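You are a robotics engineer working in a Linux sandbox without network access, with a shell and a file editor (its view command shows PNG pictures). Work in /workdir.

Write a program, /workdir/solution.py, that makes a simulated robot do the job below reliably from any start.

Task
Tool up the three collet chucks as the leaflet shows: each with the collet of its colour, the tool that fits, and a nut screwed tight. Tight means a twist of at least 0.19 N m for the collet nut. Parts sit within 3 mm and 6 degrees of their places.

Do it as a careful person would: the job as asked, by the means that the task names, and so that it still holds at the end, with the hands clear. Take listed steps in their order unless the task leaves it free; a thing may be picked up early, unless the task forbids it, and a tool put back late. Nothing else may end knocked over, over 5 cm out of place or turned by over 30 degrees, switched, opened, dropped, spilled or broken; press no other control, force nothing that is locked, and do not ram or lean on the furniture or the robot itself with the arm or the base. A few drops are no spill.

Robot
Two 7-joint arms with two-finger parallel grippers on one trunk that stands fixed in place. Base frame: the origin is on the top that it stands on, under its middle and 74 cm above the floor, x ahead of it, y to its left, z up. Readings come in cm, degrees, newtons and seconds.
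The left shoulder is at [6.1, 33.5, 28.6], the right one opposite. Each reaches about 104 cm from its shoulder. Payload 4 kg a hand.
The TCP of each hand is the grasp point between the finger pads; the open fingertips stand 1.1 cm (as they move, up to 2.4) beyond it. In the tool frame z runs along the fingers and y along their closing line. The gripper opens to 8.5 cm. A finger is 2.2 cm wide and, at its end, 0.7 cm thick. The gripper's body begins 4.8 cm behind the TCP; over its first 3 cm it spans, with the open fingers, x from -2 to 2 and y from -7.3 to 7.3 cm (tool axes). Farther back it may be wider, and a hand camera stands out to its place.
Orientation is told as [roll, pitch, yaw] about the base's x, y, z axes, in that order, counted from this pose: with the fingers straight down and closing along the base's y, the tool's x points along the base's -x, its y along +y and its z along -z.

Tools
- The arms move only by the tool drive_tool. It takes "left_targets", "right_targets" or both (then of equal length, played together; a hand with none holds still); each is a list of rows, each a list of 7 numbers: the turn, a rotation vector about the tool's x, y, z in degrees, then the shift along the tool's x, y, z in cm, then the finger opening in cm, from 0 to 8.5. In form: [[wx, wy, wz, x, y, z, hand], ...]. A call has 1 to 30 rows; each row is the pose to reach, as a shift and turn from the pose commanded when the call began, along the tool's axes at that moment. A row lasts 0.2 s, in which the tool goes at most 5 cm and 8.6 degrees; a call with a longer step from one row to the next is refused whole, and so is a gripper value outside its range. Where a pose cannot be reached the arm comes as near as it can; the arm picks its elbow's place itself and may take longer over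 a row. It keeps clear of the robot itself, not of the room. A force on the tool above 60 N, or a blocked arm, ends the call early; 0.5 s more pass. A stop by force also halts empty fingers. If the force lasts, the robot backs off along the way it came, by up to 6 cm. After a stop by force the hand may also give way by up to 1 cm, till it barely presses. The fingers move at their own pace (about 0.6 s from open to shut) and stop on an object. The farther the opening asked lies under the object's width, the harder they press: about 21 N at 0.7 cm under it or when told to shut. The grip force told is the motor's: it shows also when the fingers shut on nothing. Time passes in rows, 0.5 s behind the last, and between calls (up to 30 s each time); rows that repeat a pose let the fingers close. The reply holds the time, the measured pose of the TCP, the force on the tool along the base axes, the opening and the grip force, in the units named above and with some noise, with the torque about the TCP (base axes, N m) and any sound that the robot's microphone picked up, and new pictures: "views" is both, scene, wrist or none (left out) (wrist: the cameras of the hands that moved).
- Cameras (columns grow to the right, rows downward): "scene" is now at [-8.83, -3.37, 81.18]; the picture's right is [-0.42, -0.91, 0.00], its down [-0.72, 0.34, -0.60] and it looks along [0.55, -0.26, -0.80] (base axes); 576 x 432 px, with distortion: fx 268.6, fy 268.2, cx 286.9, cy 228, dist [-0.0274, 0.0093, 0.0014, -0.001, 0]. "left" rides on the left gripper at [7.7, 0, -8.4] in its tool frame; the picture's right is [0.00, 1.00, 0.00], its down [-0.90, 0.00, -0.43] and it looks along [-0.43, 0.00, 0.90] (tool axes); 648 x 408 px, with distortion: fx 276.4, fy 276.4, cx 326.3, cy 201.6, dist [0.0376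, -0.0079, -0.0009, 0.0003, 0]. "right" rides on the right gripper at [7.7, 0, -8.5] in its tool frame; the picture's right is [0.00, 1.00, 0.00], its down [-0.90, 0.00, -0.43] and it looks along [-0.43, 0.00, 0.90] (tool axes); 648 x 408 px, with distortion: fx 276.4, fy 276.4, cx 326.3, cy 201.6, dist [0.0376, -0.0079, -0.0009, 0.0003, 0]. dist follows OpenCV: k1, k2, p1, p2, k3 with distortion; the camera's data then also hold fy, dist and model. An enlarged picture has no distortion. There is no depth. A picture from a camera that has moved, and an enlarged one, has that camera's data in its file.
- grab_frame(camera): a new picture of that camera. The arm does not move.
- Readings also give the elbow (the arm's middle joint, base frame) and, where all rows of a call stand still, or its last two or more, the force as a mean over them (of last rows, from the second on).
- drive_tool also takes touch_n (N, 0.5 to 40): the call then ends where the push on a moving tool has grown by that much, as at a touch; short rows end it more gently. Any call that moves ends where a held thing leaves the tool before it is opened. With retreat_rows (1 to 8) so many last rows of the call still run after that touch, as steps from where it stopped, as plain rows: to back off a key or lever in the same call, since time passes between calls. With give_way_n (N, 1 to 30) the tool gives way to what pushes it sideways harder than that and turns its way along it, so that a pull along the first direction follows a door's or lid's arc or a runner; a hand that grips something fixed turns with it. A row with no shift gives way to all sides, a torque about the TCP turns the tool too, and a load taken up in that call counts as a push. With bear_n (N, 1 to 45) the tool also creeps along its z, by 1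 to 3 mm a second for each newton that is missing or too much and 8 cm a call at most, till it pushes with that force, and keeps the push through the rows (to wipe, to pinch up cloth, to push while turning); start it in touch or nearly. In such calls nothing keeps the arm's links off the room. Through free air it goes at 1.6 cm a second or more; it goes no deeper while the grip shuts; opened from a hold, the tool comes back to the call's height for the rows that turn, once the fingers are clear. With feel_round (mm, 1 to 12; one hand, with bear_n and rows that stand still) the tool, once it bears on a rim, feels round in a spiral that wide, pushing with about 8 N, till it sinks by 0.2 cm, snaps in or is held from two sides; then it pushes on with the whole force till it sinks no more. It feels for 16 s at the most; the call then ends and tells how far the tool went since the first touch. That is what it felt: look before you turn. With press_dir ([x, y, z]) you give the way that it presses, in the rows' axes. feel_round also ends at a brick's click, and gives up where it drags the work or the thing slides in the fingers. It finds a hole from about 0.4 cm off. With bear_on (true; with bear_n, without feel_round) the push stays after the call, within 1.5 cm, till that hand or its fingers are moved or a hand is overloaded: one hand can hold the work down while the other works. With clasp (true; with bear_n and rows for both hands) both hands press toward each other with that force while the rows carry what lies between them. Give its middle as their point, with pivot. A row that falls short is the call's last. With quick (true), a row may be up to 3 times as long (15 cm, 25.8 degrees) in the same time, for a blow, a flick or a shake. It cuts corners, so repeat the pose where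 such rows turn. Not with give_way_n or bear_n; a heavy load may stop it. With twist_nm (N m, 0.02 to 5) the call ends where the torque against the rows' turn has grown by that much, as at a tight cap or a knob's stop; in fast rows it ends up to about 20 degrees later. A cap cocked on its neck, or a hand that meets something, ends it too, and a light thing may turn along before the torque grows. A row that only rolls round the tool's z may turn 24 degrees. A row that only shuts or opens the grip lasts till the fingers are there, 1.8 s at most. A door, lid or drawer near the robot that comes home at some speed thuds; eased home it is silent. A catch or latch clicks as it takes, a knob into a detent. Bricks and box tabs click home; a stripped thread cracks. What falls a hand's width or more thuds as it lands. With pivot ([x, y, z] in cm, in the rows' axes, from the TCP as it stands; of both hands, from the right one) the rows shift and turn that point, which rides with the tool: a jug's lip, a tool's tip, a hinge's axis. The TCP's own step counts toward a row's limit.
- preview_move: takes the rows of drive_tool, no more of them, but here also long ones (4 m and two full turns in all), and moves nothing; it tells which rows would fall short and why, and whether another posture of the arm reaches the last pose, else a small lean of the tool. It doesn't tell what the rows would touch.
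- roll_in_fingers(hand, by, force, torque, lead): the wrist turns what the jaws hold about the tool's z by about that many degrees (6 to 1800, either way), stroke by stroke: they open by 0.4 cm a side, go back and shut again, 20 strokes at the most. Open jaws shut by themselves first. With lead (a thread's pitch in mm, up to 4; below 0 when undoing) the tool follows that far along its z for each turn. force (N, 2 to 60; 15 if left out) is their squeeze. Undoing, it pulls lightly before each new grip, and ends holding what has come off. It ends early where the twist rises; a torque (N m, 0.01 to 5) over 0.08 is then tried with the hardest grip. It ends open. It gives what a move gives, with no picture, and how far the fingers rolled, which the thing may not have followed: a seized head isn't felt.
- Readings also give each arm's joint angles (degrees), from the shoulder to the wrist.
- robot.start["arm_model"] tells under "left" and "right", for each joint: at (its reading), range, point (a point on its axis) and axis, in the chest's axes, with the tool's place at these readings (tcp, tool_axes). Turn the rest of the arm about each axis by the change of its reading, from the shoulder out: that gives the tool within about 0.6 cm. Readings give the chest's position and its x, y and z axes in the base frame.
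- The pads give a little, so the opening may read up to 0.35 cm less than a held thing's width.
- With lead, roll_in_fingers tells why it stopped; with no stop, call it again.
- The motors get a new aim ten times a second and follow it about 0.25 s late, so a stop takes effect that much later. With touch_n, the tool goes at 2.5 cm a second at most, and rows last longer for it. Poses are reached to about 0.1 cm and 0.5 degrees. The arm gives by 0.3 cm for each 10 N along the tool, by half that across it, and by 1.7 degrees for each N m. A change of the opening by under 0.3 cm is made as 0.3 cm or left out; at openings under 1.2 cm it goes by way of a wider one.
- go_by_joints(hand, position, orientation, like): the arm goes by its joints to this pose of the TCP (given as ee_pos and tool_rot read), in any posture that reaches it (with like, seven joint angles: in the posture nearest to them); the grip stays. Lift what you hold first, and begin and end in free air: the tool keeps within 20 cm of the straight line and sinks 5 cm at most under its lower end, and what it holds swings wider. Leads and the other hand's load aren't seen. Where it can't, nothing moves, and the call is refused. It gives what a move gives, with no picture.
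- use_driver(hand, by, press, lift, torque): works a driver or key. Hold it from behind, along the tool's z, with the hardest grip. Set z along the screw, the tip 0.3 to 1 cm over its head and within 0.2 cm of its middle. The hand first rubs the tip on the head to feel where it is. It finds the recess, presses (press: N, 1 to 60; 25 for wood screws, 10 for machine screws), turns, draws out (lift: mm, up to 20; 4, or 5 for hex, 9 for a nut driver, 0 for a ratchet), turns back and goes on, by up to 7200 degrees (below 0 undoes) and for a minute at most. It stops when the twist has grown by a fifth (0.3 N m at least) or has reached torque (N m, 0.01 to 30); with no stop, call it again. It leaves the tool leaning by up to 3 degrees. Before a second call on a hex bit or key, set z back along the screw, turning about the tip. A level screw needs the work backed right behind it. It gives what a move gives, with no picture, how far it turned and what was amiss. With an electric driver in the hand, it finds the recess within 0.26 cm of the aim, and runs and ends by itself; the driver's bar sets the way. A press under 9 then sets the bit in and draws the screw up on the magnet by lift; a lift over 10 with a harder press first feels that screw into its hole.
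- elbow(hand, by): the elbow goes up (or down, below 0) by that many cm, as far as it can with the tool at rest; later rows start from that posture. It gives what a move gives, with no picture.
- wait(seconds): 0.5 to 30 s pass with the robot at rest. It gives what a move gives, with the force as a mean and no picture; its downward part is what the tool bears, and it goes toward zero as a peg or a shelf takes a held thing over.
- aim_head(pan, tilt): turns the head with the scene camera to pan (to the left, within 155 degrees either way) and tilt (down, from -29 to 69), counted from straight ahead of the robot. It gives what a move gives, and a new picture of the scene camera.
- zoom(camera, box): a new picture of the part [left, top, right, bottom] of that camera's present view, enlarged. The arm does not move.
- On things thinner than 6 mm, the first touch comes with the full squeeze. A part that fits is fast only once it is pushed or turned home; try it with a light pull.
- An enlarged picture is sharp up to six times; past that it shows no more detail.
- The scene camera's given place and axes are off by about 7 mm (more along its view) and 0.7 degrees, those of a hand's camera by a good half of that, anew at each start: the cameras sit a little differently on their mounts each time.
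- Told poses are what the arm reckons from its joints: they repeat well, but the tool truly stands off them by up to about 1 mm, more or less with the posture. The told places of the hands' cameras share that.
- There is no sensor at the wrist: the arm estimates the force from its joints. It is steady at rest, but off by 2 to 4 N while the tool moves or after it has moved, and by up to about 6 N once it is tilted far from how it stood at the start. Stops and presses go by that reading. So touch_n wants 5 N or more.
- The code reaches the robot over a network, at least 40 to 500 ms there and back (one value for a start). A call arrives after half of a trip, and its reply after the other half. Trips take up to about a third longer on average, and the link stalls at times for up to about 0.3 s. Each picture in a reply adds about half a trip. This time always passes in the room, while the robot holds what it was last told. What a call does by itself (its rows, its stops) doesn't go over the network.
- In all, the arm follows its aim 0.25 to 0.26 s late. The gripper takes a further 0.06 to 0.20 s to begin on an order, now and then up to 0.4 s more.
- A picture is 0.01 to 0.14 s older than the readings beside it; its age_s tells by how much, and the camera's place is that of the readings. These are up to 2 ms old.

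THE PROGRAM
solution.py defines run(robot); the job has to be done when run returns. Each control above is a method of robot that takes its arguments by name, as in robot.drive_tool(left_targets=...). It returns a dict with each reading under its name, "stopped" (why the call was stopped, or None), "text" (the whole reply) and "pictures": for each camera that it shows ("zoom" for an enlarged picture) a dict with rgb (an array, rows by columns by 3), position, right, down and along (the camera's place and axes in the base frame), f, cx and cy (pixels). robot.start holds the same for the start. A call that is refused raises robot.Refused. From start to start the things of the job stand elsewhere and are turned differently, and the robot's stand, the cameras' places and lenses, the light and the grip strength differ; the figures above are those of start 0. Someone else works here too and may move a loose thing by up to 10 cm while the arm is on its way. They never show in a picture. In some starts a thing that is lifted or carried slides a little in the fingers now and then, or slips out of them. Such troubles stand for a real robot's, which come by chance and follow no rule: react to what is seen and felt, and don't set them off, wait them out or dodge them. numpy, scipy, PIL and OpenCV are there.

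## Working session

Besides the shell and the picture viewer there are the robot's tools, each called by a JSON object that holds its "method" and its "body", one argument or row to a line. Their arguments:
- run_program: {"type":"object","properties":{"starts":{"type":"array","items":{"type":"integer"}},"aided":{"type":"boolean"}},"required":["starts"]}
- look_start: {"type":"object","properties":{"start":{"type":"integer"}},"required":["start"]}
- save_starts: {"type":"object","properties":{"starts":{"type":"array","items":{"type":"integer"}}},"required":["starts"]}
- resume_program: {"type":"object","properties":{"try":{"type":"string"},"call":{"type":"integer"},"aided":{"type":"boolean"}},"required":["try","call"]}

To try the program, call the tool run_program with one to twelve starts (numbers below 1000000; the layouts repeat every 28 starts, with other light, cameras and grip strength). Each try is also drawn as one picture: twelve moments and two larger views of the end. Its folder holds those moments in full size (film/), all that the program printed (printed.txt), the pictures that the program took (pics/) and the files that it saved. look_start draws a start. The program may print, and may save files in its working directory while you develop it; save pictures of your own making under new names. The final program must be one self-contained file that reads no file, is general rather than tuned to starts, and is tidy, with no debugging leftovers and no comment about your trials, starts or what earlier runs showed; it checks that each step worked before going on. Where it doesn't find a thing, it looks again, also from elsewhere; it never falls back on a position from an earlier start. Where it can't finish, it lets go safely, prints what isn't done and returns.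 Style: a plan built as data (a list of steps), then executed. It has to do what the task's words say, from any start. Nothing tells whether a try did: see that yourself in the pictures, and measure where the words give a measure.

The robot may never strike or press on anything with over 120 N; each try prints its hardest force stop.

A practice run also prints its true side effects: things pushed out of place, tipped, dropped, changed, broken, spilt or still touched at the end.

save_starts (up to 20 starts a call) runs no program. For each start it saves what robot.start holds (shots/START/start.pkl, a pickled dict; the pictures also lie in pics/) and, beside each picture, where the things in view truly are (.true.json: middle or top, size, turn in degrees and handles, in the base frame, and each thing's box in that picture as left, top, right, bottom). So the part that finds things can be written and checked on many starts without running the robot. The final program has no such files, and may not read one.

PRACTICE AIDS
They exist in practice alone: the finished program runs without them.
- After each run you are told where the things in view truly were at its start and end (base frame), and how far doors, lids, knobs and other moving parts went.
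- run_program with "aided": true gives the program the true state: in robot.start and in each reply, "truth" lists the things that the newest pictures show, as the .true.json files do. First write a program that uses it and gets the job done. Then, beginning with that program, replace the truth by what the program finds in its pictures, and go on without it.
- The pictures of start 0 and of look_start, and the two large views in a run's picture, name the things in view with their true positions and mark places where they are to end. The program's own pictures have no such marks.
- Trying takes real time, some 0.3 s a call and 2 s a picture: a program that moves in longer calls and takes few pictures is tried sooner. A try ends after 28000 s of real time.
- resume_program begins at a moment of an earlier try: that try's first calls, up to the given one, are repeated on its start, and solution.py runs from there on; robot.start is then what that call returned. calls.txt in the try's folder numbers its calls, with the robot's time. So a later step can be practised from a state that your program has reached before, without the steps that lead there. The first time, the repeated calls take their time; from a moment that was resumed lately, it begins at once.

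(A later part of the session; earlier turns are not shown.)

View /workdir/pics/a.png

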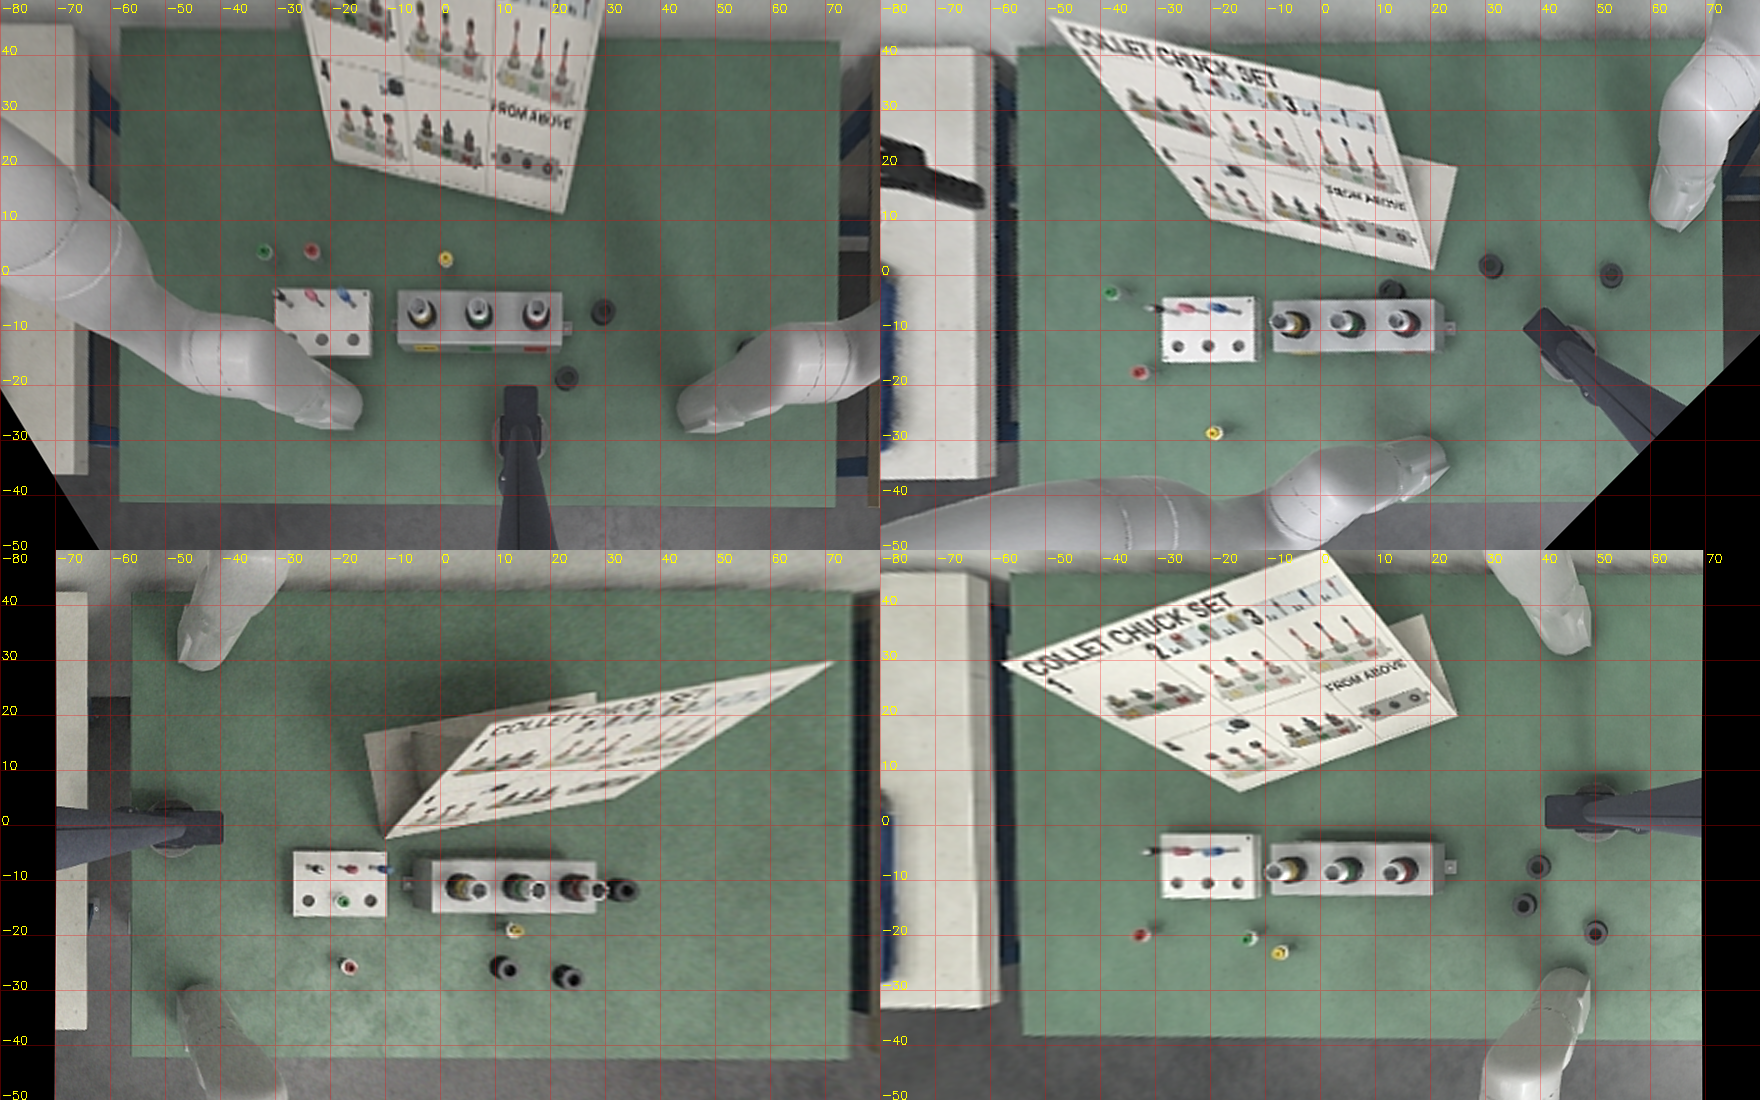

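```bash
mkdir -p /workdir/src; cd /workdir; cat > src/00_head.py <<'E'
"""Tool up three collet chucks: collets, then tools, then nuts screwed tight.

Lengths are in cm and angles in radians unless a name says degrees; places are in the base frame.
The head camera maps the bench, the hand cameras are calibrated on the chucks and measure every
part before it is taken, while it is held and after it is placed.
"""
from collections import namedtuple
from dataclasses import dataclass, field
from itertools import product

import cv2
import numpy as np
from scipy.optimize import least_squares
from scipy.spatial.transform import Rotation


class Trouble(Exception):
    """A step did not go as it should; the text tells what was seen or felt."""


# ---------------------------------------------------------------------------------- geometry

AHEAD, LEFT, UP = np.eye(3)
FINGERS_DOWN = np.diag([-1.0, 1.0, -1.0])
DEG = np.pi / 180


def norm(v):
    return np.linalg.norm(v, axis=-1)


def unit(v):
    return v / np.maximum(norm(v), 1e-9)[..., None]


def inverse(rot):
    return np.swapaxes(rot, -1, -2)


def apply(rot, v):
    return (rot @ np.asarray(v, float)[..., None])[..., 0]


def turn(vector):
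    """Rotation matrices of rotation vectors."""
    vector = np.asarray(vector, float)
    return Rotation.from_rotvec(vector.reshape(-1, 3)).as_matrix().reshape(vector.shape[:-1] + (3, 3))


def turn_about(axis, angle):
    return turn(np.asarray(angle, float)[..., None] * axis)


def turn_vector(rot):
    return Rotation.from_matrix(rot.reshape(-1, 3, 3)).as_rotvec().reshape(rot.shape[:-2] + (3,))


def turn_between(a, b):
    """The smallest rotation that takes direction a to direction b."""
    across = np.cross(a, b)
    return turn_about(unit(across) if norm(across) > 1e-6 else LEFT, np.arctan2(norm(across), a @ b))


def slant(axis):
    """Angle between an axis and the vertical."""
    return np.arccos(np.clip(axis[2], -1, 1))


def hand_rotation(yaw, tilt):
    """Hand axes with a level closing line; a positive tilt lowers the camera's side."""
    return turn_about(UP, yaw) @ turn_about(LEFT, -np.asarray(tilt, float)) @ FINGERS_DOWN


def grid(*ranges):
    return np.stack(np.meshgrid(*ranges, indexing="ij"), -1).reshape(-1, len(ranges)).astype(float)


def rings(*circles, count=64):
    """Points on circles about the z axis, each given as (radius, height)."""
    angle = np.linspace(0, 2 * np.pi, count, endpoint=False)
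    return np.vstack([np.stack([r * np.cos(angle), r * np.sin(angle), 0 * angle + z], -1) for r, z in circles])


def box_corners(size):
    return grid([-0.5, 0.5], [-0.5, 0.5], [0, 1]) * size


@dataclass
class Pose:
    place: np.ndarray
    rot: np.ndarray = field(default_factory=lambda: np.eye(3))

    @property
    def axis(self):
        return self.rot[..., 2]

    def to_world(self, points):
        return self.place + np.asarray(points, float) @ inverse(self.rot)

    def to_local(self, points):
        return (points - self.place) @ self.rot

    def then(self, inner):
        return Pose(self.place + apply(self.rot, inner.place), self.rot @ inner.rot)

    def undone(self):
        return Pose(-apply(inverse(self.rot), self.place), inverse(self.rot))

    def shifted(self, by):
        return Pose(self.place + by, self.rot)

    def __getitem__(self, index):
        return Pose(self.place[index], self.rot[index])


def upright(x, y, z=0.0, yaw=0.0):
    return Pose(np.array([x, y, z], float), turn_about(UP, yaw))


E
cat > src/10_parts.py <<'E'
# ------------------------------------------------------------------------------- the parts

# An outline is the edge of the convex hull of its points. The cue names the picture in which the
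# inside is brighter than the outside; where it lies behind one of the hiders it is not looked for.
Outline = namedtuple("Outline", "points cue hiders", defaults=((),))

CHUCK_PITCH = 9.5
FLANGE_TOP = 6.4
RIM_HEIGHT = 9.4
CAP_HEIGHT = 10.6
THREAD_LEAD_MM = 1.5
TIGHT_NM = 0.19

BLOCK_SIZE = np.array([28.0, 8.6, 5.0])
STAND_SIZE = np.array([17.0, 11.0, 1.8])
LEAFLET_WIDTH, LEAFLET_DEPTH, LEAFLET_HEIGHT, LEAFLET_LEAN = 42.0, 19.3, 26.5, 12.4

NOSE = rings((1.65, 0), (1.65, RIM_HEIGHT - FLANGE_TOP))
FLANGE = [Outline(rings((2.3, 0), (2.3, BLOCK_SIZE[2] - FLANGE_TOP)), "dark", (NOSE,))]


@dataclass(frozen=True, eq=False)
class Kind:
    """A body of revolution; heights count from its foot."""
    name: str
    mark: str          # the colour by which it is found ...
    mark_height: float  # ... and where that is
    profile: tuple     # (radius, height) of its convex hull
    outlines: tuple
    grip_height: float
    grip_width: float
    bite: float        # how far the fingertips reach past the grip height
    seat: float        # height of its foot when it is home in a chuck
    floor: float       # what the fingertips stay above when they put it there
    lying: float       # slant of its axis when it lies on its side

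    @property
    def length(self):
        return max(z for _, z in self.profile)

    @property
    def radius(self):
        return max(r for r, _ in self.profile)


def collet(colour):
    cap = rings((1.0, 2.9), (1.0, 3.3), (0.92, 3.4))
    cone = rings((0.95, 0), (1.26, 2.45), (1.26, 2.7), (1.0, 2.9))
    return Kind(f"{colour} collet", colour, 3.2, ((0.95, 0), (1.26, 2.45), (1.26, 2.7), (0.95, 3.4)),
                (Outline(cap, colour), Outline(cone, "any", (cap,))),
                grip_height=2.55, grip_width=2.5, bite=0.8, seat=7.2, floor=RIM_HEIGHT, lying=83 * DEG)


def tool(name, mark, shank_radius, head, nose=(), lying=86 * DEG):
    """A tool with a head in one colour, on top of which there may be a steel nose."""
    head_points, shank = rings(*head), rings((shank_radius - 0.04, 0), (shank_radius, 0.04), (shank_radius, 4.5))
    steel = [rings(*piece) for piece in nose]
    outlines = [Outline(head_points, mark, tuple(steel)), Outline(shank, "any", (head_points,))]
    outlines += [Outline(piece, "any", tuple(steel[i + 1:])) for i, piece in enumerate(steel)]
    profile = ((shank_radius, 0),) + head + sum(nose, ())
    return Kind(name, mark, 5.5, profile, tuple(outlines), grip_height=5.25, grip_width=2 * max(head)[0],
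                bite=0.7, seat=6.6, floor=CAP_HEIGHT, lying=lying)


NUT_BODY = ((2.05, 0), (2.05, 1.9), (1.98, 2.0))
NUT = Kind("nut", "dark", 1.2, NUT_BODY, (Outline(rings(*NUT_BODY), "nut"), Outline(rings((1.1, 2.0)), "any")),
           grip_height=1.0, grip_width=4.15, bite=0.6, seat=8.6, floor=FLANGE_TOP, lying=90 * DEG)
NUT_START = 9.2  # height of a nut's foot when it rests on the start of the thread

# What the leaflet shows: by the colour of the chuck, its collet and the tool whose shank fits that.
COLLETS = {colour: collet(colour) for colour in ("yellow", "green", "red")}
TOOLS = {
    "yellow": tool("grinding point", "pink", 0.3, ((0.7, 4.52), (0.75, 4.6), (0.75, 6.2), (0.3, 7.0))),
    "green": tool("deburring brush", "blue", 0.4, ((0.45, 4.35), (0.75, 4.6), (0.75, 6.0), (0.66, 7.0))),
    "red": tool("edge finder", "black", 0.5, ((0.7, 4.4), (0.7, 6.0)),
                nose=(((0.5, 6.0), (0.5, 6.45)), ((0.2, 6.45), (0.2, 7.0))), lying=87 * DEG),
}


E
cat > src/20_vision.py <<'E'
# ---------------------------------------------------------------------------------- vision

def ramp(value, low, high):
    return np.clip((value - low) / (high - low), 0, 1)


class View:
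    """One picture without distortion, with its camera's pose corrected for the mount's error."""

    def __init__(self, picture, mount_error):
        self.focal = np.array([picture["f"], picture.get("fy", picture["f"])], float)
        self.centre = np.array([picture["cx"], picture["cy"]], float)
        rgb = np.ascontiguousarray(picture["rgb"])
        self.size = np.array(rgb.shape[1::-1])
        if picture.get("dist") is not None:
            lens = np.diag([*self.focal, 1.0])
            lens[:2, 2] = self.centre
            maps = cv2.initUndistortRectifyMap(lens, np.array(picture["dist"], float), None, lens,
                                               rgb.shape[1::-1], cv2.CV_32FC1)
            rgb = cv2.remap(rgb, *maps, cv2.INTER_LINEAR, borderMode=cv2.BORDER_REPLICATE)
        self.rgb = cv2.GaussianBlur(rgb.astype(np.float32), (0, 0), 1.0)
        axes = np.array([picture["right"], picture["down"], picture["along"]], float).T
        self.told = Pose(np.array(picture["position"], float), Rotation.from_matrix(axes).as_matrix())
        self.mount_error = mount_error
        self.layers = {}

    @property
    def camera(self):
        return corrected(self.told, self.mount_error)

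    def project(self, points):
        local = self.camera.to_local(points)
        return self.centre + self.focal * local[..., :2] / np.maximum(local[..., 2:], 0.5)

    def ray(self, pixel):
        return unit(self.camera.rot @ np.append((pixel - self.centre) / self.focal, 1))

    def shows(self, pixels, border=0):
        return np.all((pixels >= border) & (pixels <= self.size - 1 - border), -1)

    def pixels_per_cm(self, point):
        return self.focal[0] / max(self.camera.to_local(point)[2], 1.0)

    def layer(self, name):
        if name not in self.layers:
            self.layers[name] = np.asarray(self._make_layer(name), np.float32)
        return self.layers[name]

    def _make_layer(self, name):
        """Cues, which step by about one at an edge, and memberships ('is ...') from zero to one."""
        r, g, b = np.moveaxis(self.rgb, -1, 0)
        if not name.startswith("is "):
            return {"yellow": lambda: (np.minimum(r, g) - b) / 70, "green": lambda: (g - r) / 45,
                    "red": lambda: (r - g) / 70, "pink": lambda: (r - g) / 55, "blue": lambda: (b - r) / 55,
                    "dark": lambda: -g / 55, "black": lambda: -g / 45, "any": lambda: self.rgb / 45,
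                    "plain": lambda: (r + b - 2 * g) / 25, "nut": lambda: (r + b - 2.3 * g) / 35}[name]()
        over_red, over_blue = np.log((g + 6) / (r + 6)), np.log((g + 6) / (b + 6))
        green, cool = over_red + over_blue, over_red - over_blue
        bench = ramp(green, 0.13, 0.21) * ramp(green, 0.7, 0.55) * ramp(np.abs(cool), 0.45, 0.35)
        level = np.median(g[bench > 0.5]) if np.mean(bench > 0.5) > 0.03 else 115.0
        dark = ramp(g / level, 0.5, 0.38)
        return {"is bench": lambda: bench * (1 - dark),
                "is dark": lambda: np.maximum(dark, ramp(green, 0.14, 0.06) * ramp(g / level, 0.85, 0.65))
                * ramp(np.abs(cool), 0.5, 0.35) * ramp(green, 0.7, 0.55),
                "is pale": lambda: ramp(green, 0.2, 0.12) * ramp(np.abs(cool), 0.35, 0.25) * ramp(g / level, 0.6, 0.9),
                "is yellow": lambda: ramp(over_blue, 0.35, 0.55) * ramp(over_red, 0.12, 0.04) * ramp(over_red, -0.55, -0.4),
                "is green": lambda: ramp(green, 0.6, 0.8) * ramp(over_red, 0.3, 0.42) * ramp(over_blue, 0.1, 0.2),
                "is red": lambda: ramp(over_red, -0.2, -0.36) * ramp(over_blue, 0.4, 0.3),
                "is blue": lambda: ramp(cool, 0.4, 0.6) * ramp(over_blue, -0.05, -0.2)}[name]()

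    def sample(self, name, pixels):
        """A layer at pixels of any shape: the nearest value for many, interpolated for few."""
        layer = self.layer(name)
        if pixels.size > 40000:
            column, row = np.moveaxis(np.clip(np.rint(pixels), 0, self.size - 1).astype(np.int32), -1, 0)
            return layer[row, column]
        values = cv2.remap(layer, pixels.reshape(1, -1, 2).astype(np.float32), None, cv2.INTER_LINEAR,
                           borderMode=cv2.BORDER_REPLICATE)
        return values.reshape(pixels.shape[:-1] + layer.shape[2:])

    def hull(self, points):
        """The convex hull of points in the picture: its corners' indices and pixels."""
        pixels = self.project(points)
        index = cv2.convexHull(pixels.astype(np.float32), returnPoints=False)[:, 0]
        return index, pixels[index]


def corrected(camera, mount_error):
    return camera.then(Pose(mount_error[:3], turn(mount_error[3:])))


def outward_normals(corners):
    side = np.roll(corners, -1, 0) - corners
    normal = unit(np.stack([side[:, 1], -side[:, 0]], -1))
    return normal * np.sign(np.sum(normal * (corners - corners.mean(0))))


def trace(view, outline, pose, hiders=(), count=80):
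    """Evenly spread visible points of an outline: in its own frame, as pixels, and their normals."""
    index, corners = view.hull(pose.to_world(outline.points))
    length = norm(np.roll(corners, -1, 0) - corners)
    ends = np.cumsum(length)
    along = (np.arange(count) + 0.5) / count * ends[-1]
    side = np.searchsorted(ends, along)
    share = ((ends[side] - along) / length[side])[:, None]
    points = share * outline.points[index][side] + (1 - share) * outline.points[np.roll(index, -1)][side]
    pixels = view.project(pose.to_world(points))
    visible = view.shows(pixels, 3)
    for hider in [pose.to_world(h) for h in outline.hiders] + list(hiders):
        around = view.hull(hider)[1]
        visible &= np.max(np.sum((pixels[:, None] - around) * outward_normals(around), -1), 1) > 2
    return points[visible], pixels[visible], outward_normals(corners)[side][visible]


def contrast(view, cue, pixels, normals, gap):
    """How much the cue falls across an edge, from gap pixels inside to gap pixels outside."""
    step = view.sample(cue, pixels - gap * normals) - view.sample(cue, pixels + gap * normals)
    return norm(step) / 1.7 if cue == "any" else step


def find_edges(view, cue, pixels, normals, reach):
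    """Along each normal, the offset of the clearest edge within reach, and its strength."""
    offsets = np.linspace(-reach, reach, 25)
    places = pixels[:, None] + offsets[:, None] * normals[:, None]
    strength = contrast(view, cue, places, normals[:, None], max(1.5, reach / 8))
    rows = np.arange(len(pixels))
    peak = (strength[:, 1:-1] >= strength[:, :-2]) & (strength[:, 1:-1] > strength[:, 2:])
    rank = peak * np.tanh(2 * strength[:, 1:-1]) * (1 - 0.5 * np.abs(offsets[1:-1]) / reach)
    best = 1 + np.argmax(rank, 1)
    before, top, after = (strength[rows, best + k] for k in (-1, 0, 1))
    between = np.clip(0.5 * (before - after) / np.minimum(before - 2 * top + after, -1e-6), -1, 1)
    return offsets[best] + between * (offsets[1] - offsets[0]), np.where(rank.max(1) > 0, top, 0)


def slide(view, outlines, pose, shifts, hiders=()):
    """The pose after that one of the shifts which best lays the outlines on edges, and its score."""
    middle = pose.to_world(outlines[0].points.mean(0))
    moves = view.project(middle + shifts) - view.project(middle)
    gap = max(1.5, 0.14 * view.pixels_per_cm(middle))
    score = np.zeros(len(shifts))
    for outline in outlines:
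        _, pixels, normals = trace(view, outline, pose, hiders, count=40)
        if len(pixels):
            step = contrast(view, outline.cue, pixels + moves[:, None], normals, gap)
            score += np.tanh(1.5 * step).mean(1) * (0.4 if outline.cue == "any" else 1)
    return pose.shifted(shifts[np.argmax(score)]), score.max()


def level_shifts(reach, step=0.12):
    steps = np.arange(-reach, reach + step / 2, step)
    shifts = grid(steps, steps, [0])
    return shifts[norm(shifts) <= reach + step / 2]


def fit(views, outlines, pose, spread, reach=0.3, hiders=()):
    """Lay outlines on the pictures' edges, which are sought up to reach (cm) away.

    spread tells how far the pose may be off: three shifts and three turns along the base's axes.
    Returns the pose and, for each outline, the share of it that was found.
    """
    spread = np.asarray(spread, float)
    pivot = outlines[0].points.mean(0)
    first, change = pose, np.zeros(6)

    def moved(by):
        rot = turn(by[3:] * spread[3:]) @ first.rot
        return Pose(first.to_world(pivot) + by[:3] * spread[:3] - rot @ pivot, rot)

    for narrowing in (1, 0.6, 0.35, 0.2, 0.1, 0.1):
        slopes, gaps, weights, owners = [np.zeros((0, 6))], [[]], [[]], [[]]
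        for view, (number, outline) in product(views, enumerate(outlines)):
            points, pixels, normals = trace(view, outline, pose, hiders)
            if not len(points):
                continue
            window = max(4.0, narrowing * reach * view.pixels_per_cm(pose.to_world(pivot)))
            offset, strength = find_edges(view, outline.cue, pixels, normals, window)
            nudged = [view.project(moved(change + 1e-3 * step).to_world(points)) for step in np.eye(6)]
            slopes.append(np.sum((np.array(nudged) - pixels) * normals, -1).T / 1e-3 * 4 / window)
            gaps.append(offset * 4 / window)
            weights.append(ramp(strength, 0.06, 0.25))
            owners.append(np.full(len(points), number))
        slopes, gaps, weights, owners = (np.concatenate(x) for x in (slopes, gaps, weights, owners))
        step = np.zeros(6)
        for tolerance in (6, 3, 2, 1.5):
            trust = weights / (1 + ((gaps - slopes @ step) / tolerance) ** 2) ** 2 / 6
            step = np.linalg.solve(slopes.T * trust @ slopes + np.eye(6), slopes.T * trust @ gaps - change)
        change = change + step
        pose = moved(change)
    found = (weights > 0.5) & (np.abs(gaps - slopes @ step) < 1.8)
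    return pose, [found[owners == n].sum() / max(np.sum(owners == n), 15) for n in range(len(outlines))]


def match_template(view, template, places):
    """The level pose at which a template's points, by layer, best meet what the picture shows."""
    def best_of(xy, yaws):
        scores = np.zeros((len(yaws), len(xy)))
        for (i, yaw), (layer, weight, points) in product(enumerate(yaws), template):
            pixels = view.project(np.pad(xy, ((0, 0), (0, 1)))[:, None] + points @ turn_about(UP, yaw).T)
            scores[i] += weight * np.mean(view.sample(layer, pixels) * view.shows(pixels), 1)
        i, j = np.unravel_index(np.argmax(scores), scores.shape)
        return xy[j], yaws[i], scores[i, j]

    xy, yaw, _ = best_of(places, np.arange(0, 360, 6) * DEG)
    near = np.arange(-2.5, 2.6, 0.25)
    xy, yaw, score = best_of(xy + grid(near, near), yaw + np.arange(-6, 6.1, 1) * DEG)
    return upright(*xy, yaw=yaw), score / sum(max(weight, 0) for _, weight, _ in template)


def border(size, margin, height, count=7):
    """Points along a rectangle that lies margin outside one of that size."""
    x, y = size[:2] / 2 + margin
    return np.vstack([grid(np.linspace(-x, x, count), [-y, y], [height]), grid([-x, x], [-y / 2, 0, y / 2], [height])])


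def leaflet_face(across, up):
    """Points of the leaflet's face, by their shares of its half width and of its height."""
    shares = grid(across, up)
    return np.outer(shares[:, 0], [LEAFLET_WIDTH / 2, 0, 0]) + np.outer(shares[:, 1], [0, LEAFLET_LEAN, LEAFLET_HEIGHT])


CHUCK_ROW = grid([-CHUCK_PITCH, 0, CHUCK_PITCH], [0], [0])
BLOCK_TEMPLATE = [
    ("is pale", 1, border(BLOCK_SIZE, -0.9, BLOCK_SIZE[2])),
    ("is dark", 1, (CHUCK_ROW[:, None] + rings((2.0, FLANGE_TOP - 0.4), count=8)).reshape(-1, 3)),
    ("is bench", 1, border(BLOCK_SIZE, 2.0, BLOCK_SIZE[2] / 2))]
STAND_TEMPLATE = [
    ("is pale", 1, border(STAND_SIZE, -0.9, STAND_SIZE[2])),
    ("is pale", 0.5, grid([-3, 3], [-3, 0, 3], [STAND_SIZE[2]])),
    ("is bench", 1, border(STAND_SIZE, 1.4, STAND_SIZE[2] / 2))]
LEAFLET_TEMPLATE = [
    ("is pale", 1, leaflet_face(np.linspace(-0.94, 0.94, 9), [0.07])),
    ("is pale", 1, leaflet_face([-0.94, 0, 0.94], [0.25, 0.5, 0.75, 0.92])),
    ("is bench", 1, grid(np.linspace(-0.5, 0.5, 9) * LEAFLET_WIDTH, [-1.8], [0])),
    ("is bench", 1, grid([-LEAFLET_WIDTH / 2 - 2, LEAFLET_WIDTH / 2 + 2], [0, 1.5, 3], [0]))]


E
cat > dev/t1.py <<'E'
import glob,pickle,json,time,sys
for f in ('00_head','10_parts','20_vision'): exec(open(f'src/{f}.py').read())
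np.set_printoptions(precision=2,suppress=True)
L=lambda f: pickle.load(open(f,'rb'))
def draw(view,outlines,pose,im=None,col=(0,0,255),hiders=()):
    if im is None: im=np.ascontiguousarray(view.rgb[...,::-1].astype(np.uint8))
    for o in outlines:
        for p in trace(view,o,pose,hiders)[1]: cv2.circle(im,tuple(int(x*16) for x in p),10,col,-1,cv2.LINE_AA,4)
    return im
E
cat > dev/t2.py <<'E'
exec(open('dev/t1.py').read())
ims=[]
for d in sorted(glob.glob('runs/011_*')):
    s=int(d.split('start')[1]); v=View(L(d+'/sc.pkl'),np.zeros(6)); t0=time.time()
    T={t['name']:t for t in json.load(open(f'shots/{s}/pics/000_scene.true.json'))['things']}
    P=grid(np.arange(-30,130,1.5),np.arange(-90,90,1.5)); px=v.project(np.pad(P,((0,0),(0,1))))
    b=v.sample('is bench',px)*v.shows(px)
    m=(b>0.5).reshape(-1,120).astype(np.uint8); m=cv2.morphologyEx(m,cv2.MORPH_OPEN,np.ones((3,3),np.uint8))
    n,lab,st,_=cv2.connectedComponentsWithStats(m); keep=np.isin(lab,1+np.flatnonzero(st[1:,4]>150)).ravel()
    rect=cv2.minAreaRect(P[keep].astype(np.float32)); bench=upright(*rect[0],yaw=rect[2]*DEG); half=np.array(rect[1])/2
    ins=np.all(np.abs(bench.to_local(np.pad(P,((0,0),(0,1))))[:,:2])<half-2,1)
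    near=cv2.dilate(1-m,np.ones((5,5),np.uint8)).ravel()>0
    out=[];im=None
    for tm,pts in ((BLOCK_TEMPLATE,box_corners(BLOCK_SIZE)),(STAND_TEMPLATE,box_corners(STAND_SIZE)),(LEAFLET_TEMPLATE,leaflet_face([-1,1],[0,1]))):
        pose,sc=match_template(v,tm,P[ins&near]); out.append((pose,sc)); im=draw(v,[Outline(pts,'plain')],pose,im)
    ims.append(im[60:400,60:516])
    lf=out[2][0]; c=lf.to_world([0,LEAFLET_DEPTH/2,0])
    print(s,np.array(rect[1]),'%.1fs'%(time.time()-t0),[(p.place[:2].round(1).tolist(),round(float(np.degrees(turn_vector(p.rot)[2]))),round(float(sc),2)) for p,sc in out],'leaf err',(c-T['leaflet']['centre'])[:2],T['leaflet']['yaw'])
cv2.imwrite('pics/a.png',np.vstack([np.hstack(ims[i:i+4]) for i in range(0,12,4)]))
E
python3 dev/t2.py
```

```text
1 [132.  84.] 1.7s [([58.5, -10.2], 1, 0.75), ([31.2, -10.5], 178, 1.0), ([56.2, 20.2], -169, 0.91)] leaf err [ 0.59 -0.42] 10.0
11 [ 84. 129.] 2.1s [([21.2, -6.8], 90, 0.83), ([21.2, 20.8], 90, 1.0), ([44.5, 1.2], -105, 1.0)] leaf err [1.52 1.85] -102.0
12 [ 85.5 132. ] 2.0s [([58.2, -10.5], 0, 0.8), ([30.8, -11.0], 179, 0.99), ([57.5, 9.2], -3, 0.89)] leaf err [-1.19 -0.51] -2.0
13 [128.34  82.73] 2.5s [([29.2, 22.0], 46, 0.8), ([48.5, 41.8], 49, 0.99), ([47.2, 17.5], -152, 0.91)] leaf err [ 0.18 -0.32] -149.0
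15 [131.14  84.4 ] 1.9s [([20.2, 7.2], 90, 0.82), ([21.2, 35.8], 87, 0.91), ([45.5, 14.2], -105, 1.0)] leaf err [0.42 0.85] -102.0
2 [ 85.5 132. ] 1.7s [([48.8, -10.0], -178, 0.68), ([20.8, -10.8], 1, 1.0), ([42.0, 3.8], 5, 0.87)] leaf err [-1.04  0.26] 3.0
20 [ 84.  130.5] 1.9s [([42.5, 11.2], 1, 0.74), ([71.5, 11.8], 0, 0.95), ([53.2, -12.2], -173, 0.91)] leaf err [-0.77  1.57] -173.0
23 [ 84. 129.] 1.9s [([18.8, 1.0], 91, 0.76), ([19.0, 28.8], 89, 0.96), ([39.5, -0.2], -92, 1.0)] leaf err [-0.06  0.01] -92.0
25 [ 84.  124.5] 1.9s [([41.0, 7.5], 0, 0.77), ([69.0, 6.8], 0, 0.99), ([45.8, -12.5], -164, 0.95)] leaf err [ 0.11 -2.28] -161.0
6 [ 87.27 135.19] 1.9s [([59.2, -10.8], -1, 0.73), ([31.5, -10.8], 177, 1.0), ([53.5, 13.2], 15, 0.88)] leaf err [ 0.5  -0.13] 14.0
7 [ 84. 129.] 1.8s [([47.5, -9.8], 180, 0.74), ([19.8, -10.2], -3, 1.0), ([45.2, 8.2], 10, 0.87)] leaf err [-1.33  0.35] 8.0
9 [ 82.5 129. ] 1.5s [([57.0, -9.5], 0, 0.77), ([30.0, -10.0], -3, 1.0), ([58.8, 23.0], -165, 0.9)] leaf err [-0.75 -0.62] 12.0
```

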